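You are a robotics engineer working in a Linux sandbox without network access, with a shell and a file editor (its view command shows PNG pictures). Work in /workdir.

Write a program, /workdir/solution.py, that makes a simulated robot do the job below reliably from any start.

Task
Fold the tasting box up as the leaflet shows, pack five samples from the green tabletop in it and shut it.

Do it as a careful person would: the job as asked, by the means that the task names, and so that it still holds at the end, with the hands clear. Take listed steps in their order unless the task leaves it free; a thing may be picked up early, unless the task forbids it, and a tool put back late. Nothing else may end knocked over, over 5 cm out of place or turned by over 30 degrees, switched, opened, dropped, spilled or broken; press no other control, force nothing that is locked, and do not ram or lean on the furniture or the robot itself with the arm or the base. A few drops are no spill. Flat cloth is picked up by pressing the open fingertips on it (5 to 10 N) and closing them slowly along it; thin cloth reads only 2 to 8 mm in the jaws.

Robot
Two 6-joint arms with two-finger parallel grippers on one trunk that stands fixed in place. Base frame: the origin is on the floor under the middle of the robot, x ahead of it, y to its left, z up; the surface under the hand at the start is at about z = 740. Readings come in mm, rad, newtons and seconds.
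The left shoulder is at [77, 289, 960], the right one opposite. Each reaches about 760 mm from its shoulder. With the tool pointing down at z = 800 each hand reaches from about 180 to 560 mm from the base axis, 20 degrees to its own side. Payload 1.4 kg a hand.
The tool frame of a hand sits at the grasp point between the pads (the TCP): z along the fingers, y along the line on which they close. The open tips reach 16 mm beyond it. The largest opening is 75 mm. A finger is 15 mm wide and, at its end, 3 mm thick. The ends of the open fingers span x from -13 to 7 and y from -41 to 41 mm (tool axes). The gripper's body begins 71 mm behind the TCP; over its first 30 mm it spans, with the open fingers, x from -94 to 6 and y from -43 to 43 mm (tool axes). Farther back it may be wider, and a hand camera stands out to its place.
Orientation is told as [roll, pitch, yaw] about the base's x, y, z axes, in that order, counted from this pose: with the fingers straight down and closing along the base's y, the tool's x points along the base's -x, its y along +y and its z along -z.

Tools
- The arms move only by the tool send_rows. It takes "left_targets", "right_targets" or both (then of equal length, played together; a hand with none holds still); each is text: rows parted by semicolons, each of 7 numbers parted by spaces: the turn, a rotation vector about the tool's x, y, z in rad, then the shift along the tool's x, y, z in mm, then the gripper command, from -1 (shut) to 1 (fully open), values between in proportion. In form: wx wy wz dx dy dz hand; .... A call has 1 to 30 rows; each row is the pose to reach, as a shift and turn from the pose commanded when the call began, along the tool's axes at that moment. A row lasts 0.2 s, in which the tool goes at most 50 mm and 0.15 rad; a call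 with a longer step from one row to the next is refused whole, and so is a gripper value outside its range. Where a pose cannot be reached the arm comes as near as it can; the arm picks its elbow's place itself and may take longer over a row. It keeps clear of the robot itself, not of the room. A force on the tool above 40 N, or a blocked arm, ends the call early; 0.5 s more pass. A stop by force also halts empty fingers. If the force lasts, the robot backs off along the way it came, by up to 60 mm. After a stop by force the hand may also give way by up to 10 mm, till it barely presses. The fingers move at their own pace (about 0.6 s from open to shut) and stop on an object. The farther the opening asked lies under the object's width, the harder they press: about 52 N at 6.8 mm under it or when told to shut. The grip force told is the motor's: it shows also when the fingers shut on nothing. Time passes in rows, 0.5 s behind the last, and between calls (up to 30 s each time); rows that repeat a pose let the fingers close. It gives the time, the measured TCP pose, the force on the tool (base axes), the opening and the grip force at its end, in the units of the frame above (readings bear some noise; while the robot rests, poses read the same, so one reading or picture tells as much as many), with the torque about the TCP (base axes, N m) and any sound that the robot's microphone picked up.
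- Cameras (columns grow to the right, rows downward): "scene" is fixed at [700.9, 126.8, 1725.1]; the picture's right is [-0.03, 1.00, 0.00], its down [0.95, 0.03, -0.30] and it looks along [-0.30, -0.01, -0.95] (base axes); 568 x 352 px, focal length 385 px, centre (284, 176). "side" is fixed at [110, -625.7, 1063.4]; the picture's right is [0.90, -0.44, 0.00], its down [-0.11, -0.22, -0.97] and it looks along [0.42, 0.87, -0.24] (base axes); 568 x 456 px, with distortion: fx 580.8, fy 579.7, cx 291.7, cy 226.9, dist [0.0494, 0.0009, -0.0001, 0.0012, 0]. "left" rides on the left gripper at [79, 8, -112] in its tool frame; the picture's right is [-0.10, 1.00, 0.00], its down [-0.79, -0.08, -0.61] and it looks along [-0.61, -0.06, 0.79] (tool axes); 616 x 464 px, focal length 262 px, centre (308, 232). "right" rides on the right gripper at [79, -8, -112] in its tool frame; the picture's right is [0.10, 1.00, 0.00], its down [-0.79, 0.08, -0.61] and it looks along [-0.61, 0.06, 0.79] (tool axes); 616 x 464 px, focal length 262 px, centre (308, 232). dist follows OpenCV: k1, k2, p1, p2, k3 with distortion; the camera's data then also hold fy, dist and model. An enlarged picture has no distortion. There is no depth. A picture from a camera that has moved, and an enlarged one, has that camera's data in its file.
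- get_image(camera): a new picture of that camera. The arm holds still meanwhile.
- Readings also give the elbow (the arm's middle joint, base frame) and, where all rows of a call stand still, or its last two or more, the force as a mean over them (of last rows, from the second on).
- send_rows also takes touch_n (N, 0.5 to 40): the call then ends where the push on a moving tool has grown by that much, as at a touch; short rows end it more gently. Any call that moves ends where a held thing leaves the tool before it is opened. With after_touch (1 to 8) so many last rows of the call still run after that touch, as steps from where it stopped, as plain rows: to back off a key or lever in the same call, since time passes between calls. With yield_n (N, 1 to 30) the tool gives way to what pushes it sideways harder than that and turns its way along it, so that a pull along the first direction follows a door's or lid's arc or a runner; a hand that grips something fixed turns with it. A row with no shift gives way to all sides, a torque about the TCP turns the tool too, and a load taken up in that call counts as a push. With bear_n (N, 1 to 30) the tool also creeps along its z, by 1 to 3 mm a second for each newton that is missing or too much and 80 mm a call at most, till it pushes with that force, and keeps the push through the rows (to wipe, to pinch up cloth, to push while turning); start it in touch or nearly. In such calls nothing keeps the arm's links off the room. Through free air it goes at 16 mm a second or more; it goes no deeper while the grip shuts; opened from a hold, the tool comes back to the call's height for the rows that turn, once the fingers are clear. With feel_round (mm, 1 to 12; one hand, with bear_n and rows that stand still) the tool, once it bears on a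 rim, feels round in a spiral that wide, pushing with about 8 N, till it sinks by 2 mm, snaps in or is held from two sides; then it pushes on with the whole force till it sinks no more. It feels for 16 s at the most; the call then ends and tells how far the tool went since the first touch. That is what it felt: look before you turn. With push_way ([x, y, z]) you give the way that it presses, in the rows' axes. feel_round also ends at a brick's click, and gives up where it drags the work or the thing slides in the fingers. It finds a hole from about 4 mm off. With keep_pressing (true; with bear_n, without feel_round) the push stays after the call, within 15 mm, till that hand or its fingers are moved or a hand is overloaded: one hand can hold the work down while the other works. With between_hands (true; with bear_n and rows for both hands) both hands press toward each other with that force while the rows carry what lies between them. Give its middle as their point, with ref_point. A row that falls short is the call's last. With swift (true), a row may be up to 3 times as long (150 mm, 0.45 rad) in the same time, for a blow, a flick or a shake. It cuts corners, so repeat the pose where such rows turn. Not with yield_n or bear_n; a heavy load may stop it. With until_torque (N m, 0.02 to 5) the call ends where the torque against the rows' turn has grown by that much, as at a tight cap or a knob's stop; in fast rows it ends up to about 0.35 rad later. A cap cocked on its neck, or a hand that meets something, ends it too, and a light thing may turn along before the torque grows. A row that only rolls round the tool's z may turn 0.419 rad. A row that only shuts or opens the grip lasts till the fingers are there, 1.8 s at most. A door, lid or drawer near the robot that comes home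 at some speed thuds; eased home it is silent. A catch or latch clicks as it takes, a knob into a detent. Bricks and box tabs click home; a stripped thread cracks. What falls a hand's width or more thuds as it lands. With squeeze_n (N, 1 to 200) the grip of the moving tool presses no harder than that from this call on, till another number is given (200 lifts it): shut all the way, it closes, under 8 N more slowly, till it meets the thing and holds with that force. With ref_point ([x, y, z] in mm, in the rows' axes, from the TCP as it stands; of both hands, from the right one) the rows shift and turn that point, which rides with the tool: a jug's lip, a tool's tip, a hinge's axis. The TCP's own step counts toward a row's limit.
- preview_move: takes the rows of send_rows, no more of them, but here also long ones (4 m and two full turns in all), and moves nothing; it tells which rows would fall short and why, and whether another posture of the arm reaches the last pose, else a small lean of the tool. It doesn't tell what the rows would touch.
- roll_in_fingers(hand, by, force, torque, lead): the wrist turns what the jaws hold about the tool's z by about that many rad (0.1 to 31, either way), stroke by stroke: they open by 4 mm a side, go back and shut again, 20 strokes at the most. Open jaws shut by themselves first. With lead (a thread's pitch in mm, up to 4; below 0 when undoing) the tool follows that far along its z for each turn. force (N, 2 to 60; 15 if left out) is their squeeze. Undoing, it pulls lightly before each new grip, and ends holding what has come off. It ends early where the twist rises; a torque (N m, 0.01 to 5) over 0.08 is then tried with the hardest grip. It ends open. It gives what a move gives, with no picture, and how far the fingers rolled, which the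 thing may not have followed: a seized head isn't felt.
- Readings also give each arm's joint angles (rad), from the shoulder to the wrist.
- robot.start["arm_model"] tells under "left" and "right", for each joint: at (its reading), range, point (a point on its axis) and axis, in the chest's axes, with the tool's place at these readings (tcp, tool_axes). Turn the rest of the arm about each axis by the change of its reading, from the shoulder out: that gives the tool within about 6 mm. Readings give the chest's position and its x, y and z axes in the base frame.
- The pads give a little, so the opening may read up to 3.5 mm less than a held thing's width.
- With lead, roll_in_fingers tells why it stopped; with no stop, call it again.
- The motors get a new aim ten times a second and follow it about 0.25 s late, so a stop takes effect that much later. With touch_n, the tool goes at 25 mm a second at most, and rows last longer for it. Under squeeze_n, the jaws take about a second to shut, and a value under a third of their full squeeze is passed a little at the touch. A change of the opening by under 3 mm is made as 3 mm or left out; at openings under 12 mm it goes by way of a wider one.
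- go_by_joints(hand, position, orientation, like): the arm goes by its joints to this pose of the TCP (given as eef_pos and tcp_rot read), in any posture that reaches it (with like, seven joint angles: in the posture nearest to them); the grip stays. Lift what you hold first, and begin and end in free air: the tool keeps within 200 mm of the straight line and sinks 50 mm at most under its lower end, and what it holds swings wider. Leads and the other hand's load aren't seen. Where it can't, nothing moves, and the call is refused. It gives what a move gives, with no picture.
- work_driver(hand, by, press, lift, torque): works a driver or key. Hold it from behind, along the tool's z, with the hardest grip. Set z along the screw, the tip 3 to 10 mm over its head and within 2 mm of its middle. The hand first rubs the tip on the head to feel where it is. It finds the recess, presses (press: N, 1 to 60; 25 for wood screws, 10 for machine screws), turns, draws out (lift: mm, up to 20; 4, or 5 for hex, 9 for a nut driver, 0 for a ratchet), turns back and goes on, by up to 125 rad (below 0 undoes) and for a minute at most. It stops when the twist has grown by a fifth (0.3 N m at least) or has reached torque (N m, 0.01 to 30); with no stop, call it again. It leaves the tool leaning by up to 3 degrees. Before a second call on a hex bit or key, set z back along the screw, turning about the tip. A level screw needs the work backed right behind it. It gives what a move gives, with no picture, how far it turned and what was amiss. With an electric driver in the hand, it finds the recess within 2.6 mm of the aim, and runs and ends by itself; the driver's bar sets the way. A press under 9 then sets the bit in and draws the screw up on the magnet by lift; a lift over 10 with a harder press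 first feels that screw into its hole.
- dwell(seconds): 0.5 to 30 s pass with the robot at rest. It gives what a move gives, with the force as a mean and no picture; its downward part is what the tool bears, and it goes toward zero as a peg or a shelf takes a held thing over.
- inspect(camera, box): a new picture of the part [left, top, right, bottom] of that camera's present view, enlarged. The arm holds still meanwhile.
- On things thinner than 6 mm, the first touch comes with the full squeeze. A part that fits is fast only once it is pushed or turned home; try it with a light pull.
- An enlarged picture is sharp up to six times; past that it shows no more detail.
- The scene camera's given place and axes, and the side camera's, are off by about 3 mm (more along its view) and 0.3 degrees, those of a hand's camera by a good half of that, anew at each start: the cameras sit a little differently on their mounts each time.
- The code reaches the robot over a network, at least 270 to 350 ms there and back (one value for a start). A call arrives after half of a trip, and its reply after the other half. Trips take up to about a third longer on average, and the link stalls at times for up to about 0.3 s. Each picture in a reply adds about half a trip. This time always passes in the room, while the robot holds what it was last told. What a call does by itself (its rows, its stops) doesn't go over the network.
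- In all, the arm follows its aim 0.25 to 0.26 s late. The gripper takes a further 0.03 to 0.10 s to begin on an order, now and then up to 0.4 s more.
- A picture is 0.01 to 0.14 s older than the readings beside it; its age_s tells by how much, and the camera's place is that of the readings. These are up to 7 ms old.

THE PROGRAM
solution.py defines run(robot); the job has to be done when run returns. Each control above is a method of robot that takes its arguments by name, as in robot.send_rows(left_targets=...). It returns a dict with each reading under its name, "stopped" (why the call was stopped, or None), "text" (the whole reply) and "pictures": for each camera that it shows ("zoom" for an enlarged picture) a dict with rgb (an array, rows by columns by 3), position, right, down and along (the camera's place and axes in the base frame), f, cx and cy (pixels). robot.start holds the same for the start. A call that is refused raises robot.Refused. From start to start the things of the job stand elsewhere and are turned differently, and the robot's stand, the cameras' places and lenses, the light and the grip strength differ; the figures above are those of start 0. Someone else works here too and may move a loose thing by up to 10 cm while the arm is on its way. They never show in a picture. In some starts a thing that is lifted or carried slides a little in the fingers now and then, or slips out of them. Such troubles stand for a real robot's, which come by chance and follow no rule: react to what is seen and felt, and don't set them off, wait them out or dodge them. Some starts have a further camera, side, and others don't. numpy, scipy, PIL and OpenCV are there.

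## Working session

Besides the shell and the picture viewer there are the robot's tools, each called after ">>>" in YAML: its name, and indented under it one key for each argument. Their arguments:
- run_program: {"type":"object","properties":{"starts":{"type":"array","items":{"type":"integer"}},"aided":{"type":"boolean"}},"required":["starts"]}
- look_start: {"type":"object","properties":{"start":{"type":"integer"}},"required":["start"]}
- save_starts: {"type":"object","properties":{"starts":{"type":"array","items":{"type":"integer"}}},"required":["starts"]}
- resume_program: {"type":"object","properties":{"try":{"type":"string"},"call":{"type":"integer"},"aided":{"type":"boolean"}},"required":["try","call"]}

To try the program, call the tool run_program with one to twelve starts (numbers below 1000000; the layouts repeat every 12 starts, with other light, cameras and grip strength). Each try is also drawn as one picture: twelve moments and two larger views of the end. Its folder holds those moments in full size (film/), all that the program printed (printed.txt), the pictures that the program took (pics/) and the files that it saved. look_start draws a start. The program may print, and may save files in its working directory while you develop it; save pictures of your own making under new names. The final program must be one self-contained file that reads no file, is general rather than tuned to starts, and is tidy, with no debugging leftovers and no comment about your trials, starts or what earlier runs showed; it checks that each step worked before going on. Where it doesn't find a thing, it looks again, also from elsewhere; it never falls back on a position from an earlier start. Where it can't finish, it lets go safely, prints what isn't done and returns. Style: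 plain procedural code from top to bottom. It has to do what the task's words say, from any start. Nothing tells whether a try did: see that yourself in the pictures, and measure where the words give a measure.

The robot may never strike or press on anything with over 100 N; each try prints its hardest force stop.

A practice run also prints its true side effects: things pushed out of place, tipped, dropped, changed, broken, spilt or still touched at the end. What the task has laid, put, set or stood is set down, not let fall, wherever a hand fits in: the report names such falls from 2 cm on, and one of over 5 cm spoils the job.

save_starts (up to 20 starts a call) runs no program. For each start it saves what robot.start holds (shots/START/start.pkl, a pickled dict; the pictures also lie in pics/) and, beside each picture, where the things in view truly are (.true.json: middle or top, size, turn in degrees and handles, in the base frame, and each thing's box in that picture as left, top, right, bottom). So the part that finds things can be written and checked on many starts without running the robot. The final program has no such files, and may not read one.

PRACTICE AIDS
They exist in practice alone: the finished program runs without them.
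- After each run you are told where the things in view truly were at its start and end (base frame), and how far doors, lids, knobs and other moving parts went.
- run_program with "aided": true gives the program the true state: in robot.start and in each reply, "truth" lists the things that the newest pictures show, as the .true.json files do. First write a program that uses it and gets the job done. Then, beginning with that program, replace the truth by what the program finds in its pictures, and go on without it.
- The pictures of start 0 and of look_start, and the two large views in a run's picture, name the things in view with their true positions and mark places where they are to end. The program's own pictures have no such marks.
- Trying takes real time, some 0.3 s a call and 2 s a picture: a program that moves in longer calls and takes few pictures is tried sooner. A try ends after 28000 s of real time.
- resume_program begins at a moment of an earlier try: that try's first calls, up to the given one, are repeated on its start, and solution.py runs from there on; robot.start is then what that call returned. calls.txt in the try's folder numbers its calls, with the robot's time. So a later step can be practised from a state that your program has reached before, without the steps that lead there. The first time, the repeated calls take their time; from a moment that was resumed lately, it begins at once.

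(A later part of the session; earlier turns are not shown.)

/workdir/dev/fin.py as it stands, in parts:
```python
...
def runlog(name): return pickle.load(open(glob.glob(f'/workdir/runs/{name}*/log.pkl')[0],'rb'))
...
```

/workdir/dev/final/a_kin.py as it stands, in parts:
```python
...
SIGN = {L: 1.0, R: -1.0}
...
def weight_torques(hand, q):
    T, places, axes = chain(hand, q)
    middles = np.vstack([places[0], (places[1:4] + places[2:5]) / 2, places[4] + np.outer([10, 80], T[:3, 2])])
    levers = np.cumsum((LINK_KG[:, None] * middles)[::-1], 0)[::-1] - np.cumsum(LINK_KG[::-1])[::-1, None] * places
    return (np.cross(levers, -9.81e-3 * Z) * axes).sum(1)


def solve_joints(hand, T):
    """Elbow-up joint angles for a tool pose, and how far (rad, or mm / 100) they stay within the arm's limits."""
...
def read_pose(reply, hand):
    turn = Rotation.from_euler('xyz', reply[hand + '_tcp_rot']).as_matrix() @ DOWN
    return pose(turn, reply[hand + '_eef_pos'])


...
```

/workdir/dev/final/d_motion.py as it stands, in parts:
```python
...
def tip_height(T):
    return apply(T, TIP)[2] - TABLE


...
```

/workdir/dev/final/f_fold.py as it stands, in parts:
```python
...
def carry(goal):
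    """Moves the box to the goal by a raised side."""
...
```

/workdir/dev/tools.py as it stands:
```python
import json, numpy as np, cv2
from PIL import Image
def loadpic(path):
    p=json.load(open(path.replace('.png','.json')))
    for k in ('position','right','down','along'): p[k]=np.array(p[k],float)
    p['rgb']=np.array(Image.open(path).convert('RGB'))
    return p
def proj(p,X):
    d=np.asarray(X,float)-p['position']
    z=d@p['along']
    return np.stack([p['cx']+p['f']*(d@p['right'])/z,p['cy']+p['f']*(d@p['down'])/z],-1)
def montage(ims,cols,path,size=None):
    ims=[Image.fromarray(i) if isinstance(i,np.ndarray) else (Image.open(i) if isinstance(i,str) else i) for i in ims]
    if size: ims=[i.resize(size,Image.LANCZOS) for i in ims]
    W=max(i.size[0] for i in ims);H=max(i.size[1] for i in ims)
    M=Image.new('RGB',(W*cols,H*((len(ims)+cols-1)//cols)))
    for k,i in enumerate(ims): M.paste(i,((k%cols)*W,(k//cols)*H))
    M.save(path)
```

```bash
cd /workdir; cat dev/dry2.py; cat dev/fin.py; cat vb.sh; nproc
```

```text
# dry run: perfect arms, pictures drawn from what the program expects. usage: dry2.py START [START..]
import sys,os,pickle,json,glob,importlib,numpy as np,cv2,time
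sys.path.insert(0,'/workdir');sys.path.insert(0,'/workdir/dev');os.makedirs('/tmp/dry',exist_ok=True);os.chdir('/tmp/dry')
import solution as P, shape
from scipy.spatial.transform import Rotation as Rot
EDGE=[290,240,190,340,190,340,290,190,240,290,340,190];FOOT=[660,630,575,745,570,735,655,565,612,650,710,590]
P.DRY=True; P.USUAL_ERRORS[:]=0; P.USUAL_FRICTION[:]=0; P.STIFFNESS[:]*=float(os.environ.get('K',1000))
class Fake:
    class Refused(Exception): pass
    def __init__(s,n):
        s.start=pickle.load(open(f'/workdir/shots/{n}/start.pkl','rb'));s.T={h:P.read_pose(s.start,h) for h in P.SIGN};s.t=0;s.n=0;s.np=0;s.w={h:75 for h in P.SIGN};s.k=n%12
        tr=[x for f in glob.glob(f'/workdir/shots/{n}/pics/*.true.json') for x in (lambda j:j if isinstance(j,list) else j.get('things',j))(json.load(open(f)))]
        b=[x for x in tr if x['name']=='tasting box'][0]; s.box=dict(x=b['centre'][0],y=b['centre'][1],yaw=b['yaw'])
        s.samples=[dict(x=x,y=y,yaw=w+90) for x,y,w in sorted({(*x['centre'][:2],x['yaw']) for x in tr if x['name']=='sample'})]
        s.mount={h:P.inv(s.T[h])@P.camera_pose(s.start['pictures'][h]) for h in P.SIGN}; s.held=None; s.worst={}; s.sq=200
    def reply(s,**k):
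        r=dict(s.start,pictures={});r['t']=s.t;s.n+=1
        for h in P.SIGN:
            r[h+'_gripper_width']=s.w[h] if s.w[h]>1 else 24.0 if h=='right' and s.held else 60.0 if h=='left' and s.sq==14 else getattr(P,'W0',2.6); r[h+'_grasp_force']=20
            r[h+'_eef_pos']=s.T[h][:3,3].tolist();r[h+'_tcp_rot']=Rot.from_matrix(s.T[h][:3,:3]@P.DOWN).as_euler('xyz').tolist()
        return {**r,**k}
    def note(s,what,v,lim):
        if v<lim:
            key=(getattr(P,'STEP','?'),what); s.worst[key]=min(s.worst.get(key,(999,0)),(round(v),s.n))
    def send_rows(s,**k):
        R={h:[np.array(x.split(),float) for x in k[h+'_targets'].split(';')] for h in P.SIGN if h+'_targets' in k}
        prev=dict(s.T); s.sq=k.get('squeeze_n',s.sq)
        for i in range(len(list(R.values())[0])):
            T={h:s.T[h]@P.from_vector(R[h][i]) if h in R else s.T[h] for h in P.SIGN}
            for h in R:
                s.w[h]=(R[h][i][6]+1)*37.5; D=P.inv(prev[h])@T[h]
                assert np.linalg.norm(D[:3,3])<=50 and np.linalg.norm(P.turn_vector(D))<=.15,'step'
                pts=P.apply(T[h],np.vstack(P.hand_parts(s.w[h])))
                s.note(h+' trunk',P.room_behind(T[h]),1); s.note(h+' joints',100*P.solve_joints(h,T[h])[1],0)
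                s.note(h+' leaflet',(FOOT[s.k]+0.3*(pts[:,2]-740)-pts[:,0])[pts[:,1]>-60].min(initial=99),10)
                if h=='right':
                    tip=P.apply(T[h],P.TIP)
                    if s.held and s.w[h]>26: s.held.update(x=tip[0],y=tip[1]); s.held=None
                    elif s.held: s.held.update(x=tip[0],y=tip[1])
                    elif s.w[h]<1 and tip[2]<760: s.held=next((x for x in s.samples if np.hypot(x['x']-tip[0],x['y']-tip[1])<25),None)
            prev=T
            if i%2==0 or i==len(R[h])-1:
                d,zb,zf=shape.clearance(T,s.w); s.note('hands',d,22); s.note('body height',min(zb.values()),12)
        s.T=T; s.t+=.2*len(R[h])+.85
        return s.reply(**({'heard':'click, click'} if k.get('squeeze_n')==15 else {}))
    def go_by_joints(s,hand,position,orientation,**k):
        s.T[hand]=P.pose(Rot.from_euler('xyz',orientation).as_matrix()@P.DOWN,position);return s.reply()
    def dwell(s,seconds): s.t+=seconds; return s.reply()
    def get_image(s,camera,box=None):
        p=dict(s.start['pictures'][camera]); H,W=p['rgb'].shape[:2]; s.np+=1; s.t+=.5
        if camera in P.SIGN:
            C=s.T[camera]@s.mount[camera]; p.update(position=C[:3,3],right=C[:3,0],down=C[:3,1],along=C[:3,2])
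        if box:
            z=W/(box[2]-box[0]); p.update(f=p['f']*z,cx=(p['cx']-box[0])*z,cy=(p['cy']-box[1])*z)
        v=P.SimpleNamespace(camera=P.camera_pose(p),f=p['f'],centre=np.array([p['cx'],p['cy']])-.5,card=np.zeros((H,W)))
        px=np.stack(np.meshgrid(np.arange(W),np.arange(H)),-1).reshape(-1,2); g=P.on_plane(v,px,0).reshape(H,W,3)
        I=np.zeros((H,W,3))+(150,105,85); I[(g[...,0]>EDGE[s.k])&(g[...,0]<900)&(g[...,1]<400)&(g[...,1]>-600)]=(130,165,130)
        I[(g[...,0]>FOOT[s.k])&(g[...,0]<900)&(g[...,1]<350)&(g[...,1]>-60)]=(220,220,220)
        def paint(sh,th,c):
            m=cv2.resize(P.silhouette(v,sh,th).astype(np.float32),(W,H),interpolation=cv2.INTER_AREA)[...,None]; I[:]=I*(1-m)+m*c
        for x in s.samples: paint(P.SAMPLE,x,(110,30,30))
        paint(P.BOX,getattr(P.S,'box',s.box),(195,165,120))
        p['rgb']=(I*np.exp([P.S.lens[camera].cast[0],0,-P.S.lens[camera].cast[1]])).clip(0,255).astype(np.uint8)
        return s.reply(pictures={'zoom' if box else camera:p})
    def inspect(s,camera,box): return s.get_image(camera,box)
    def __getattr__(s,n): return lambda **k:s.reply()
if not os.environ.get('LOOK'):
    def look(*hands,**k): P.play(); P.S.robot.dwell(seconds=1); return 0
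    P.look=look
for n in sys.argv[1:]:
    vars(P.S).clear(); P.LOG.clear(); P.VERB.clear(); P.SNAP.clear()
    f=Fake(int(n)); P.FAKE=f; t=time.time(); P.run(f); print('== start',n,'time %.0f calls %d pics %d cpu %.0f'%(f.t,f.n,f.np,time.time()-t),f.worst)
    if os.environ.get('V'): print('\n'.join(P.VERB))
# loads the final program's pieces into the caller's namespace, plus offline helpers
import glob,pickle,json,sys,time
for f in sorted(glob.glob('/workdir/dev/final/[a-z]_*.py')): exec(compile(open(f).read(),f,'exec'))
exec(open('/workdir/dev/tools.py').read())
np.set_printoptions(precision=2,suppress=True,linewidth=200)
def shot(n):
    s=pickle.load(open(f'/workdir/shots/{n}/start.pkl','rb'))
    tr=[x for f in glob.glob(f'/workdir/shots/{n}/pics/*.true.json') for x in (lambda j:j if isinstance(j,list) else j.get('things',j))(json.load(open(f)))]
    b=[x for x in tr if x['name']=='tasting box'][0]
    return s,dict(x=b['centre'][0],y=b['centre'][1],yaw=b['yaw']),sorted({(*x['centre'][:2],x['yaw']) for x in tr if x['name']=='sample'})
def draw(rgb,view,shape,thing,k=1):
    I=cv2.resize(rgb,None,fx=k,fy=k,interpolation=cv2.INTER_CUBIC)
    for p in outline_points(view,shape,thing)[1]: cv2.circle(I,tuple(int(round(((c+.5)*k-.5)*8)) for c in p),6,(0,0,255),-1,cv2.LINE_AA,3)
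    for p in find_edges(view,shape,thing,3)[2]: cv2.circle(I,tuple(int(round(((c+.5)*k-.5)*8)) for c in p),5,(255,0,0),-1,cv2.LINE_AA,3)
    return I
def classes(v): return (np.dstack([v.card,v.green+v.card*.8,v.wood]).clip(0,1)*255).astype(np.uint8)
def runlog(name): return pickle.load(open(glob.glob(f'/workdir/runs/{name}*/log.pkl')[0],'rb'))
def view_of(e):
    d=e['view']; rgb=cv2.imdecode(d['png'],1); v=make_view(dict(d['pic'],rgb=rgb),d['cast']); v.camera=d['camera']
    c=np.unpackbits(d['clear'])[:v.card.size].reshape(v.card.shape)
    for im in (v.card,v.green,v.wood,v.clear): im*=c
    v.rgb=rgb; return v
def shown(v,shape=None,thing=None):
    I=v.rgb.copy(); I[cv2.morphologyEx(v.clear.astype(np.uint8),cv2.MORPH_GRADIENT,np.ones((2,2)))>0]=(255,0,255)
    return draw(I,v,shape,thing) if shape else I
#!/bin/bash
# vb.sh RUN from to : compact verbose log between call numbers
awk -v a=$2 -v b=$3 '{ if (match($0,/#[0-9]+/)) n=substr($0,RSTART+1,RLENGTH-1)+0; if (n>=a && n<=b) print }' /workdir/runs/$1/verb.txt | sed -E 's/^ *[0-9]+ +//; s/\| TRUE \[\(\[([0-9-]+)\.0, ([0-9-]+)\.0, [0-9]+\.0\], ([0-9-]+)\.0, ([0-9.-]+)\)\]/|\1,\2,\3/; s/ +/ /g; s/\[ /[/g; s/\.0 / /g; s/the force on the tool passed its limit.*/FORCE/' | cut -c1-${W:-170}
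2
```

View /workdir/start0/pics/000_scene.png

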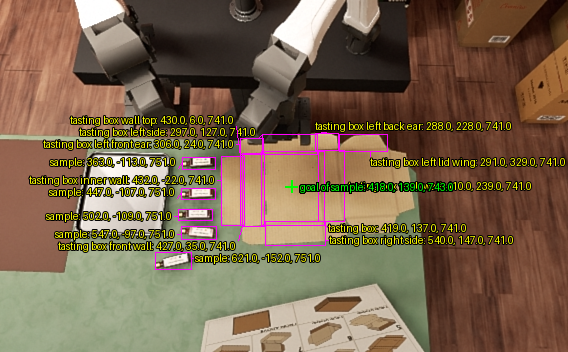

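```bash
cd /workdir; W=150 ./vb.sh 049_start5 68 135 | head -70
```

```text
==== #68 raise_sides
place x=395 y=160 yaw=20 room 132
#69 slide l[-25 32 69] e[-5 -3 -1] F[-12 6 1] w0 N40 |530,31,20 
#71 look l moved 0: x=530 y=36 yaw=20 |530,31,20 
#73 slide l[-18 37 70] e[2 2 0] F[1 1 -3] w0 N39 |404,155,15 
#75 look l moved 9: x=404 y=159 yaw=15 |404,155,15 
#76 raise_side l[112 8 68] e[-2 -2 2] F[-12 2 0] w75 N0 |404,155,15 
#78 look l moved 0: fs=2 x=404 y=159 yaw=15 |404,155,15 
#79 rock_side l[116 7 1] e[-1 -3 -1] F[2 -2 10] w75 N0 |404,155,15 
#80 rock_side l[114 7 0] e[1 -3 1] F[6 -1 21] w67.5 N13 |406,155,15 
#81 rock_side l[111 8 10] e[-1 -2 2] F[5 -1 22] w66 N13 |406,155,15 fs=23
#82 rock_side l[105 8 12] e[-4 -2 -2] F[-1 -2 17] w43.5 N0 |406,155,15 fs=12
#83 raise_side l[116 8 61] e[2 -2 -5] F[10 -3 -1] w75 N0 |405,154,15 fs=12
#85 look l moved 1: fs=12 x=405 y=158 yaw=15 |405,154,15 fs=12
#86 rock_side l[114 7 1] e[-2 -3 -1] F[2 -2 11] w75 N0 |405,154,15 fs=12
#87 rock_side l[113 8 0] e[0 -2 1] F[6 -2 21] w67.8 N14 |406,154,15 fs=13
#88 rock_side l[109 8 9] e[-2 -2 1] F[2 0 21] w64.2 N9 |406,154,15 fs=35
#89 send_rows STOP stopped in row 5 (left hand): FORCE
#90 let_go l[94 8 107] e[5 0 -3] F[0 2 -3] w74.7 N0 |399,152,14 fs=20
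#91 look moved 6: fs=5 x=399 y=156 yaw=14 |399,152,14 fs=20
#93 raise_side l[114 9 67] e[0 -1 1] F[-11 3 0] w74.7 N0 |399,152,14 fs=20
#95 look l moved 1: fs=18 x=400 y=156 yaw=15 |399,152,14 fs=20
#96 rock_side l[113 8 1] e[-2 -2 -1] F[0 -2 10] w74.7 N0 |399,153,14 fs=20
#97 rock_side l[111 9 0] e[0 -1 1] F[5 -2 21] w66.9 N13 |401,153,14 fs=20
#98 rock_side l[108 9 9] e[-2 -1 1] F[2 -1 21] w61.5 N8 |401,153,14 fs=43
#99 rock_side l[107 9 15] e[2 -1 1] F[6 0 5] w50.1 N0 |396,152,14 fs=55
#100 raise_side l[115 10 61] e[1 0 -5] F[7 -3 -1] w75 N0 |392,151,13 fs=25
#102 look l moved 8: fs=25 x=392 y=155 yaw=14 |392,151,13 fs=25
#103 rock_side l[113 11 1] e[0 1 -1] F[-1 1 9] w75 N0 |392,151,13 fs=25
#104 rock_side l[110 11 0] e[1 1 1] F[5 -1 22] w65.4 N14 |394,151,13 fs=25
#105 rock_side l[106 12 9] e[-2 2 1] F[3 -1 21] w60 N8 |394,151,13 fs=48
#106 send_rows STOP stopped in row 4 (left hand): FORCE
#107 let_go l[100 10 107] e[6 -1 -3] F[0 1 -3] w71.1 N0 |383,145,12 fs=27
#108 look moved 12: fs=29 x=383 y=148 yaw=12 |383,145,12 fs=27
#110 raise_side l[113 8 66] e[-1 -2 0] F[-11 2 0] w75 N0 |383,145,12 fs=27
#112 look l moved 0: fs=28 x=383 y=148 yaw=12 |383,145,12 fs=27
#113 rock_side l[110 7 1] e[-2 -3 0] F[-1 0 9] w74.7 N0 |383,145,12 fs=27
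#114 rock_side l[109 8 0] e[1 -2 1] F[4 -2 21] w66.3 N12 |385,145,12 fs=28
#115 rock_side l[105 8 9] e[-2 -2 1] F[3 -1 20] w59.1 N7 |385,145,12 fs=52
#116 rock_side l[107 7 13] e[6 -3 0] F[3 -1 15] w41.4 N15 |377,144,11 fs=60
#117 rock_side l[104 7 18] e[12 -3 6] F[4 0 11] w37.5 N9 |377,144,11 fs=74
#118 raise_side l[111 9 60] e[-3 -1 -6] F[-2 1 -3] w75 N0 |377,142,11 fs=35
#120 look l moved 7: fs=34 x=377 y=146 yaw=11 |377,142,11 fs=35
#121 rock_side l[108 11 1] e[-1 1 -1] F[-1 1 9] w75 N0 |377,142,11 fs=35
#122 rock_side l[101 11 0] e[-5 1 1] F[-2 2 21] w50.7 N7 |379,142,11 fs=53
#123 rock_side l[87 12 4] e[-12 2 -2] F[2 -2 21] w23.1 N7 |380,142,11 fs=102
#124 raise_side l[111 9 60] e[-3 -1 -6] F[-5 1 -1] w75 N0 |375,141,11 fs=50
#126 look l moved 2: fs=52 x=375 y=144 yaw=11 |375,141,11 fs=50
#127 crease_side l[88 11 1] e[-1 1 -2] F[4 0 23] w75 N0 |372,140,10 fs=50
#128 crease_side l[66 12 8] e[4 2 1] F[4 1 17] w24.6 N4 |371,140,10 fs=135 fbe=-1 ffe=-1
#130 raise_side l[112 8 67] e[-2 -2 1] F[-11 4 0] w75 N0 |370,139,10 fs=78 fbe=-1 ffe=-1
#132 look l moved 6: fs=79 x=370 y=142 yaw=10 |370,139,10 fs=78 fbe=-1 ffe=-1
#133 crease_side l[76 12 1] e[-1 2 -2] F[1 1 22] w75 N0 |370,139,10 fs=78 fbe=-1 ffe=-1
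#134 crease_side l[61 12 9] e[11 2 3] F[6 2 13] w25.2 N4 |364,138,9 fs=138 fbe=-8 ffe=-8
```

```bash
cd /workdir; W=150 ./vb.sh 049_start0 68 130 | head -64
```

```text
==== #68 raise_sides
#69 raise_side l[110 7 67] e[-4 -3 1] F[-11 4 0] w75 N0 |419,137,5 
#71 look l moved 0: fs=4 x=424 y=139 yaw=5 |419,137,5 
#72 rock_side l[114 8 -3] e[-2 -2 -4] F[-3 -1 9] w75 N0 |419,137,5 
#73 rock_side l[113 8 -4] e[0 -2 -3] F[8 -2 21] w68.8 N10 |420,137,5 
#74 rock_side l[110 8 6] e[-2 -2 -2] F[4 0 19] w67 N10 |420,137,5 fs=23
#75 rock_side l[104 7 11] e[-3 -3 -4] F[2 -1 16] w52 N0 |420,137,5 fs=11
#76 raise_side l[111 10 59] e[-3 0 -7] F[14 -6 0] w75 N0 |418,137,5 fs=11
#78 look l moved 1: fs=11 x=424 y=140 yaw=5 |418,137,5 fs=11
#79 rock_side l[113 6 -3] e[-3 -4 -4] F[-5 1 8] w75 N0 |418,137,5 fs=11
#80 rock_side l[113 6 -4] e[0 -4 -3] F[6 -3 21] w68.2 N15 |420,137,5 fs=12
#81 rock_side l[109 7 6] e[-2 -3 -2] F[2 -1 20] w65.8 N9 |420,137,5 fs=34
#82 rock_side l[107 6 12] e[0 -4 -3] F[3 -1 16] w55.2 N3 |418,137,5 fs=46
#83 rock_side l[107 6 14] e[6 -4 -1] F[5 -2 10] w47 N13 |412,137,4 fs=46
#84 raise_side l[112 11 56] e[-2 1 -10] F[13 -5 0] w74.5 N0 |409,138,4 fs=20
#86 look l moved 10: fs=15 x=414 y=140 yaw=4 |409,138,4 fs=20
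#87 rock_side l[114 9 -2] e[-1 -1 -4] F[0 -1 9] w74.5 N0 |409,138,4 fs=20
#88 rock_side l[112 9 -4] e[-1 -1 -3] F[0 1 21] w65.8 N12 |411,138,4 fs=20
#89 rock_side l[108 9 5] e[-2 -1 -2] F[4 -1 20] w60 N7 |410,138,4 fs=43
#90 rock_side l[110 9 10] e[5 -1 -3] F[4 -1 14] w44.2 N14 |406,137,4 fs=53
#91 rock_side l[108 9 14] e[12 -1 2] F[7 0 9] w43.5 N10 |406,137,4 fs=63
#92 raise_side l[115 9 58] e[1 -1 -8] F[12 -4 -1] w75 N0 |401,137,4 fs=29
#94 look l moved 8: fs=30 x=406 y=140 yaw=4 |401,137,4 fs=29
#95 rock_side l[108 8 -2] e[-3 -2 -4] F[-2 1 9] w75 N0 |401,137,4 fs=29
#96 rock_side l[102 8 -4] e[-6 -2 -3] F[2 -1 20] w54.5 N8 |404,137,4 fs=50
#97 rock_side l[89 9 2] e[-11 -1 -5] F[2 -1 20] w30.8 N0 |404,138,4 fs=92
#98 raise_side l[108 10 56] e[-6 0 -10] F[-4 0 -2] w75 N0 |401,137,3 fs=48
#100 look l moved 0: fs=49 x=406 y=140 yaw=3 |401,137,3 fs=48
#101 crease_side l[87 12 -3] e[-4 2 -6] F[1 0 21] w75 N0 |395,138,3 fs=48
#102 crease_side l[61 13 4] e[1 3 -2] F[5 0 16] w24 N2 |392,137,3 fs=134
#104 raise_side l[112 9 68] e[-2 -1 2] F[-12 5 -1] w75 N0 |392,136,3 fs=77
#106 look l moved 9: fs=77 x=397 y=138 yaw=3 |392,136,3 fs=77
#107 crease_side l[74 8 -2] e[-3 -2 -5] F[2 0 21] w74.8 N0 |392,136,3 fs=77
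#108 crease_side l[56 10 5] e[9 0 -1] F[8 0 12] w25 N5 |382,135,2 fs=137 fbe=-5 ffe=-5
#110 raise_side l[111 11 67] e[-3 1 1] F[-10 4 0] w75 N0 |377,133,2 fs=81
#112 look l moved 14: fs=80 x=383 y=136 yaw=2 |377,133,2 fs=81
#113 raise_side l[-116 11 65] e[-2 1 -1] F[5 -4 -2] w75 N0 |377,133,2 fs=81
#115 look l moved 0: ns=1 fs=84 x=383 y=136 yaw=2 |377,133,2 fs=81
#116 rock_side l[-121 13 -1] e[-5 3 -1] F[1 -1 6] w75 N0 |377,133,2 
#117 rock_side l[-117 13 -2] e[-4 3 1] F[-5 2 21] w62.8 N15 |376,133,2 fs=81
#118 rock_side l[-115 12 7] e[0 2 0] F[-4 2 23] w61.5 N9 |376,133,2 ns=19 fs=81
#119 rock_side l[-110 11 10] e[2 1 -3] F[-1 1 19] w43.8 N0 |375,132,2 ns=8 fs=81
#120 raise_side l[-115 11 65] e[-1 1 -1] F[-4 3 0] w75 N0 |372,134,3 ns=8 fs=77
#122 look l moved 5: ns=8 fs=77 x=378 y=136 yaw=3 |372,134,3 ns=8 fs=77
#123 rock_side l[-119 12 -1] e[-3 2 -1] F[0 -1 7] w75 N0 |372,134,3 ns=8
#124 rock_side l[-116 12 -2] e[-3 2 1] F[-4 0 22] w64 N14 |370,133,3 ns=8 fs=77
#125 rock_side l[-114 11 8] e[1 1 0] F[-3 1 24] w61.8 N10 |370,133,3 ns=32 fs=77
#126 rock_side l[-115 10 11] e[-4 0 -3] F[-2 0 17] w47.2 N11 |374,133,4 ns=43 fs=77
#127 rock_side l[-112 10 15] e[-9 0 1] F[-4 2 18] w47 N11 |375,133,4 ns=48 fs=77
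#128 raise_side l[-116 12 65] e[-2 2 -1] F[-4 2 0] w74.5 N0 |374,134,4 ns=20 fs=68
#130 look l moved 2: ns=22 fs=68 x=380 y=137 yaw=4 |374,134,4 ns=20 fs=68
```

```bash
cd /workdir
cat > /tmp/lag.py <<'E'
exec(open('/workdir/dev/fin.py').read())
for run in ('049_start0','049_start5','049_start7'):
    log=runlog(run)['log']
    for h in SIGN:
        rows=[]
        for e in log:
            if e['call'] not in('get_image',): continue
            cmd,aim,slip,push=e['arm'][h]
            if np.abs(push).max()>0: continue
            T=read_pose(e['r'],h)
            if tip_height(T)<50: continue
            q=solve_joints(h,T)[0]; qc,m=solve_joints(h,cmd)
            if rows and np.abs(rows[-1][0]-q).max()<.01: continue
            rows.append((q,qc-q,slip,weight_torques(h,q),m,e['n']))
        lag=np.array([r[1] for r in rows])*1000; sl=np.array([r[2] for r in rows]); w=np.array([r[3] for r in rows])
        out=[]
        for j in range(6):
            k=np.abs(sl[:,j])>.9
            A=np.c_[sl[k,j],w[k,j],np.ones(k.sum())]; c=np.linalg.lstsq(A,lag[k,j],rcond=1e-4)[0]
            c0=np.linalg.lstsq(A[:,:1],lag[k,j],rcond=None)[0]
            out.append('f%.0f w%.1f c%.0f (%.1f/%.1f)'%(*c,np.std(lag[k,j]-A@c),np.sqrt(np.mean((lag[k,j]-A[:,:1]@c0)**2))))
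        print(run,h,len(rows),*out,sep=' | ')
        if run=='049_start0' and h==R:
            for r in rows: print(r[5],(r[1]*1000).round(),r[2].round(1),r[3][1:4].round(1),round(r[4],2))
E
python3 /tmp/lag.py; W=150 ./vb.sh 049_start0 226 290 | grep -v look | cut -c1-125 | head -40
```

```text
==== #226 turn_ears_in
place ns=81 fs=83 x=395 y=160 yaw=0 room 35
#227 work_on_ears r[-138 -638 196] e[-1 3 1] F[0 0 0] w75 N0 |403,160,1 ns=81 fs=81
#228 work_on_ears r[67 -163 -1] e[-11 5 -4] F[1 0 15] w0 N40 |403,160,1 ns=81 fs=81
#229 turn_ear l[-105 -105 76] e[-1 1 -1] F[-4 6 0] w55.8 N0 |403,160,1 ns=81 fs=81
#232 pinch l[-97 -106 27] e[0 0 5] F[-6 6 3] w2 N52 |401,160,1 ns=90 fs=81
#233 turn_ear l[-78 -46 27] e[1 -1 5] F[3 -4 4] w2.2 N52 |401,160,1 nfe=147 ns=91 fs=81
#236 turn_ear l[-104 105 75] e[-1 -1 -2] F[6 0 -1] w56 N0 |401,160,1 ns=81
#239 pinch l[-96 108 26] e[1 2 4] F[-5 0 6] w2 N52 |401,161,1 fw=-2 ns=90
#240 turn_ear l[-76 46 25] e[3 1 3] F[6 0 3] w2.2 N52 |401,161,1 nbe=147 ns=92 nfe=82
#243 turn_ear l[102 113 85] e[-1 -1 3] F[-11 1 0] w56 N0 |401,161,1 fs=81
#246 pinch l[99 114 34] e[2 0 7] F[7 -2 3] w2 N51 |403,161,1 fw=-1 fs=90
#247 turn_ear l[72 43 34] e[2 1 7] F[6 -1 2] w2 N51 |403,161,1 fbe=141 fs=91 nbe=88 nfe=82
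#249 work_on_ears l[57 77 74] e[1 1 -4] F[-1 -1 -3] w30 N0 r[68 -162 3] e[-11 6 0] F[-6 -3 3] w0 N40 |403,161,1 fbe=84 fs=82 
#250 work_on_ears r[-84 -171 -1] e[-9 -3 -4] F[-6 -4 20] w0 N40 |406,167,1 fbe=84 fs=81 nfe=82 nbe=88
#251 turn_ear l[103 -114 85] e[-1 0 3] F[-10 4 -1] w56 N0 |406,167,1 nfe=82 fs=81 ns=81 fbe=84 nbe=88
#254 pinch l[98 -115 33] e[1 -1 6] F[11 -4 3] w2 N52 |407,167,1 nfe=82 fs=90 ns=81 fbe=84
#255 turn_ear l[70 -41 33] e[-1 1 6] F[4 -2 1] w2 N51 |407,167,1 ffe=140 fs=91 nfe=82 fbe=84 ns=81
#257 work_on_ears l[57 -78 73] e[1 -1 -5] F[-1 0 -3] w30 N0 r[-88 -172 3] e[-7 1 0] F[-2 -1 7] w0 N40 |409,167,1 ffe=78 fs=82
#258 work_on_ears r[-8 -228 105] e[-8 2 -5] F[-7 -2 0] w75 N0 |409,167,1 ffe=78 fs=82 nfe=82 fbe=84 ns=81 nbe=88
==== #260 fold_front
#261 take_side l[-103 41 69] e[-1 -1 -1] F[5 -4 0] w50 N0 |409,167,1 nbe=88 ns=81 nfe=82 fbe=84
#264 pinch l[-101 42 16] e[-5 0 1] F[-6 0 5] w2 N52 |402,166,1 nbe=88 ns=92 nfe=82 fbe=84
#267 raise_front l[-94 43 15] e[2 1 0] F[-1 0 20] w2 N52 r[27 -197 96] e[-8 2 -6] F[8 3 -2] w75 N0 |413,171,3 nbe=88 ns=90 iw
#271 roll_front l[-100 46 15] e[-1 3 0] F[-1 3 18] w2 N52 r[26 -196 57] e[-9 1 -5] F[8 0 -3] w15.5 N0 |408,63,1 nbe=88 ns=90 
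#275 roll_front r[22 -71 5] e[-13 2 -8] F[8 7 -2] w8.5 N39 |409,64,1 fw=90 iw=110 wt=70 nbe=88 ns=90 ffe=90 nfe=90 fs=88
#276 lock_front r[1 -74 19] e[-9 -1 -6] F[8 6 -2] w27.5 N0 |409,64,1 fw=90 iw=103 wt=76 nbe=88 ns=90 nfe=90 ffe=90 fs=88
#277 lock_front r[0 -70 19] e[-10 3 -6] F[9 6 0] w9 N28 |409,64,1 iw=103 fw=90 wt=78 nbe=88 ns=90 nfe=90 ffe=90 fs=89
#278 lock_front r[0 -69 18] e[-10 4 -2] F[0 0 12] w9 N28 |409,63,1 iw=103 fw=90 wt=78 nbe=88 ns=90 nfe=90 ffe=90 fs=89
#279 lock_front r[-1 -70 16] e[-11 3 0] F[-1 -2 21] w9 N28 |409,63,1 iw=102 fw=90 wt=78 nbe=88 ns=90 nfe=90 ffe=90 fs=89
#280 send_rows {'heard': 'click, click'}
#280 lock_front r[-4 -72 12] e[-14 1 0] F[-2 -1 28] w9 N28 |409,63,1 iw=100 fw=90 wt=81 nbe=88 ns=90 nfe=90 ffe=90 fs=89
#281 work_on_front l[-95 42 79] e[1 2 -1] F[0 1 -4] w30 N0 r[2 -71 76] e[-8 2 -4] F[-2 -2 -3] w30 N0 |409,63,1 wt=80 iw=99 fwTraceback (most recent call last):
  File "/tmp/lag.py", line 10, in <module>
    T=read_pose(e['r'],h)
  File "/workdir/dev/final/a_kin.py", line 159, in read_pose
    turn = Rotation.from_euler('xyz', reply[hand + '_tcp_rot']).as_matrix() @ DOWN
                                      ~~~~~^^^^^^^^^^^^^^^^^^^
KeyError: 'left_tcp_rot'
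```

```bash
cd /workdir; python3 - <<'E'
s=open('/tmp/lag.py').read()
s=s.replace("for e in log:\n            if e['call'] not in('get_image',): continue","for e,nx in zip(log,log[1:]):\n            if e['call']!='send_rows' or nx['call'] not in('get_image','inspect'): continue")
open('/tmp/lag.py','w').write(s)
E
python3 /tmp/lag.py
```

```text
049_start0 | left | 53 | f5 w0.0 c-2 (3.3/3.7) | f18 w0.2 c0 (8.3/8.6) | f18 w4.3 c-28 (10.6/13.4) | f14 w-29.9 c8 (14.8/18.4) | f9 w-18.2 c-1 (4.9/6.1) | f10 w-0.0 c-1 (3.3/3.5)
049_start0 | right | 22 | f3 w0.0 c-0 (3.8/3.8) | f17 w0.1 c2 (7.4/7.9) | f12 w0.9 c-13 (9.2/12.0) | f10 w-11.3 c5 (5.0/6.7) | f14 w-10.0 c-1 (5.1/5.6) | f9 w0.0 c-2 (3.4/3.8)
1 [ 3. -8. -6. -2.  5. -6.] [-1. -1.  1. -1.  1. -1.] [ 6.8  5.1 -0. ] 0.31
25 [  3.  -1. -17.   1.   3.  -4.] [-1. -1.  1. -1.  1. -1.] [ 6.7  5.1 -0. ] 0.31
37 [ -1.  12. -10. -15. -15. -11.] [ 1.  1. -1. -1. -1. -1.] [9.9 5.6 0.8] 1.06
39 [  1.  25. -16.  -6.  19.   9.] [ 1.   1.  -1.  -0.7  1.   1. ] [12.   5.8  0.8] 0.61
41 [ -6.  26. -24.  15. -15.   8.] [-1.  1. -1.  1. -1.  1.] [12.2  5.5  0.4] 0.26
43 [ -4.  28.   2.  -6. -21. -18.] [-1.  1.  1. -1. -1. -1.] [12.2  5.3  0.2] 0.3
45 [ -5. -24.   5.  -2.  14. -10.] [-1. -1.  1. -1.  1. -1.] [10.2  5.1  0. ] 0.38
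47 [  8. -11.  14. -18.  15.   6.] [ 1. -1.  1. -1.  1.  1.] [3.8 5.9 1. ] 0.7
49 [ -4.  22.  14. -29. -18.  12.] [-1.  1.  1. -1. -1.  1.] [6.5 4.8 1.3] 0.63
51 [ -8.  20.  10.  11. -24.   5.] [-1.  1.  1.  1. -1.  1.] [4.9 3.7 0.3] 0.43
53 [  3. -13.  12. -16.   6.   3.] [ 1. -1.  1. -1.  1.  1.] [3.9 5.7 1.1] 0.36
55 [  1.  12. -19. -10. -18. -12.] [ 1.  1. -1. -1. -1. -1.] [8.3 4.7 0.9] 0.46
57 [ -0.  25. -21.  12. -20.  11.] [-1.  1. -1.  1. -1.  1.] [10.6  5.2  0.5] 0.09
59 [  5. -18.  17. -19.  17. -12.] [ 1. -1.  1. -1.  1. -1.] [5.4 5.6 0.8] 0.84
61 [ -9.   2.  16. -11. -16. -10.] [-1.  1.  1. -1. -1. -1.] [5.3 3.7 1.2] 0.36
63 [  4.  22. -13.   5.  17.  10.] [ 1.  1. -1.  1.  1.  1.] [10.8  5.  -0.1] 0.2
65 [  1. -14.   6. -11. -12.   9.] [-1. -1.  1. -1. -1.  1.] [6.8 5.1 0. ] 0.31
120 [ 0. -4. -4. -5. -6.  5.] [-1. -1.  1. -1. -1.  1.] [6.7 5.1 0. ] 0.31
258 [ -8.  19. -30.  12.  -7.   7.] [-1.  1. -1.  1. -1.  1.] [8.5 5.1 0.6] 1.09
267 [ -9. -23.  -6.  16. -15. -16.] [-1. -1.  1.  1. -1. -1.] [10.8  4.9  0.4] 0.75
271 [ -5. -16. -12.  -9.  16. -14.] [-1. -1.  1. -1.  1. -1.] [9.7 4.6 0.4] 1.01
281 [ -7. -23. -24.   6.  19.  -4.] [ 0.6 -1.  -1.   1.   0.9  0.6] [11.   5.1  0.3] 0.66
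049_start5 | left | 45 | f6 w0.0 c-1 (2.8/3.0) | f23 w-0.2 c1 (9.4/9.5) | f13 w4.1 c-22 (12.9/13.3) | f7 w-21.8 c5 (11.4/13.0) | f9 w-16.0 c2 (6.2/6.9) | f12 w0.0 c0 (2.6/2.6)
049_start5 | right | 18 | f4 w0.0 c1 (2.9/3.2) | f17 w0.7 c-4 (4.5/5.0) | f14 w-1.1 c-0 (6.4/8.4) | f14 w-4.0 c2 (5.6/6.0) | f8 w-16.5 c-0 (3.5/4.7) | f10 w0.0 c-0 (3.1/3.2)
049_start7 | left | 40 | f5 w0.0 c0 (3.5/3.5) | f17 w-0.3 c3 (6.3/6.4) | f15 w1.3 c-10 (9.1/10.1) | f17 w-3.2 c2 (10.5/10.7) | f9 w-11.3 c-0 (3.1/3.6) | f12 w-0.0 c2 (6.0/6.3)
049_start7 | right | 18 | f5 w0.0 c1 (3.0/3.1) | f18 w-0.6 c7 (5.7/6.1) | f10 w-5.1 c22 (6.8/7.9) | f11 w-4.7 c-0 (8.0/8.6) | f13 w-11.2 c2 (2.5/3.6) | f10 w0.0 c1 (4.0/4.1)
```

```bash
cd /workdir; cat > /tmp/lag2.py <<'E'
exec(open('/workdir/dev/fin.py').read())
D=[]
for run in sorted(glob.glob('/workdir/runs/04[89]_*')):
    log=pickle.load(open(run+'/log.pkl','rb'))['log']
    for h in SIGN:
        rows=[]
        for e,nx in zip(log,log[1:]):
            if e['call']!='send_rows' or nx['call']!='get_image' or nx.get('view',{}).get('cam')!=h or e['n']>68: continue
            cmd,aim,slip,push=e['arm'][h][:4]
            T=read_pose(e['r'],h); q=solve_joints(h,T)[0]; qc,m=solve_joints(h,cmd)
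            rows.append((q,(qc-q)*1000,slip,weight_torques(h,q),m))
        D.append((run[-10:],h,*[np.array([r[k] for r in rows]) for k in range(5)]))
print(len(D),[len(d[2]) for d in D])
for j in range(6):
    res={}
    for name,cols in dict(f=lambda s,w:[s],fw=lambda s,w:[s,w],fc=lambda s,w:[s,1+0*s],fg=lambda s,w:[s,s*abs(w)],fgw=lambda s,w:[s,s*abs(w),w]).items():
        r=[];cs=[];dof=0
        for run,h,q,lag,sl,w,m in D:
            k=(np.abs(sl[:,j])>.95)&(m>.15); A=np.array(cols(sl[k,j],w[k,j])).T; c=np.linalg.lstsq(A,lag[k,j],rcond=1e-6)[0]
            r+=list(lag[k,j]-A@c); cs.append(c); dof+=k.sum()-len(c)
        print(j,name,'rms %.1f'%np.sqrt(np.sum(np.square(r))/dof),np.mean(cs,0).round(1),np.std(cs,0).round(1),end=' | ')
    print()
E
python3 /tmp/lag2.py
```

```text
14 [0, 0, 14, 14, 14, 14, 15, 14, 14, 14, 14, 14, 15, 14]Traceback (most recent call last):
  File "/tmp/lag2.py", line 19, in <module>
    k=(np.abs(sl[:,j])>.95)&(m>.15); A=np.array(cols(sl[k,j],w[k,j])).T; c=np.linalg.lstsq(A,lag[k,j],rcond=1e-6)[0]
              ~~^^^^^
IndexError: too many indices for array: array is 1-dimensional, but 2 were indexed
```

```bash
cd /workdir; sed -i 's/^print(len(D)/D=[d for d in D if len(d[2])]\nprint(len(D)/' /tmp/lag2.py; python3 /tmp/lag2.py
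```

```text
12 [14, 14, 14, 14, 15, 14, 14, 14, 14, 14, 15, 14]
0 f rms 3.3 [5.] [1.] | 0 fw rms 3.5 [5. 0.] [1. 0.] | 0 fc rms 3.3 [ 4.9 -0.3] [1.1 1.2] | 0 fg rms 3.5 [5. 0.] [1. 0.] | 0 fgw rms 3.7 [5. 0. 0.] [1. 0. 0.] | 
1 f rms 5.8 [17.5] [1.7] | 1 fw rms 5.7 [17.3  0.1] [1.9 0.2] | 1 fc rms 5.8 [17.5  0.5] [1.8 1.7] | 1 fg rms 4.3 [7.3 1.4] [2.5 0.4] | 1 fgw rms 4.2 [ 6.2  1.6 -0.2] [2.2 0.3 0.2] | 
2 f rms 6.1 [13.5] [1.4] | 2 fw rms 5.3 [14.1 -0.6] [1.3 0.3] | 2 fc rms 5.3 [14.3 -3.1] [1.3 1.4] | 2 fg rms 6.1 [5.  1.8] [8.1 1.8] | 2 fgw rms 5.5 [ 8.   1.3 -0.6] [5.7 1.2 0.3] | 
3 f rms 6.5 [14.2] [1.6] | 3 fw rms 6.0 [12.7 -5. ] [2.6 2.8] | 3 fc rms 6.4 [13.9 -1.5] [1.8 1.5] | 3 fg rms 5.5 [9.2 9.1] [3.7 4.3] | 3 fgw rms 5.4 [10.   6.1 -2.8] [3.7 8.2 5.8] | 
4 f rms 4.0 [13.4] [1.4] | 4 fw rms 3.1 [ 11.8 -11.5] [1.8 4.2] | 4 fc rms 4.0 [13.3 -0.7] [1.4 0.9] | 4 fg rms 2.9 [ 9.  19.3] [1.7 4.3] | 4 fgw rms 2.7 [  9.8   2.4 -16.6] [ 1.7 34.8 33.3] | 
5 f rms 5.0 [10.8] [1.1] | 5 fw rms 5.2 [10.8  0. ] [1.1 0. ] | 5 fc rms 4.5 [10.8  0.9] [1.1 2.3] | 5 fg rms 5.2 [10.8  0. ] [1.1 0. ] | 5 fgw rms 5.5 [10.8  0.   0. ] [1.1 0.  0. ] | 
```

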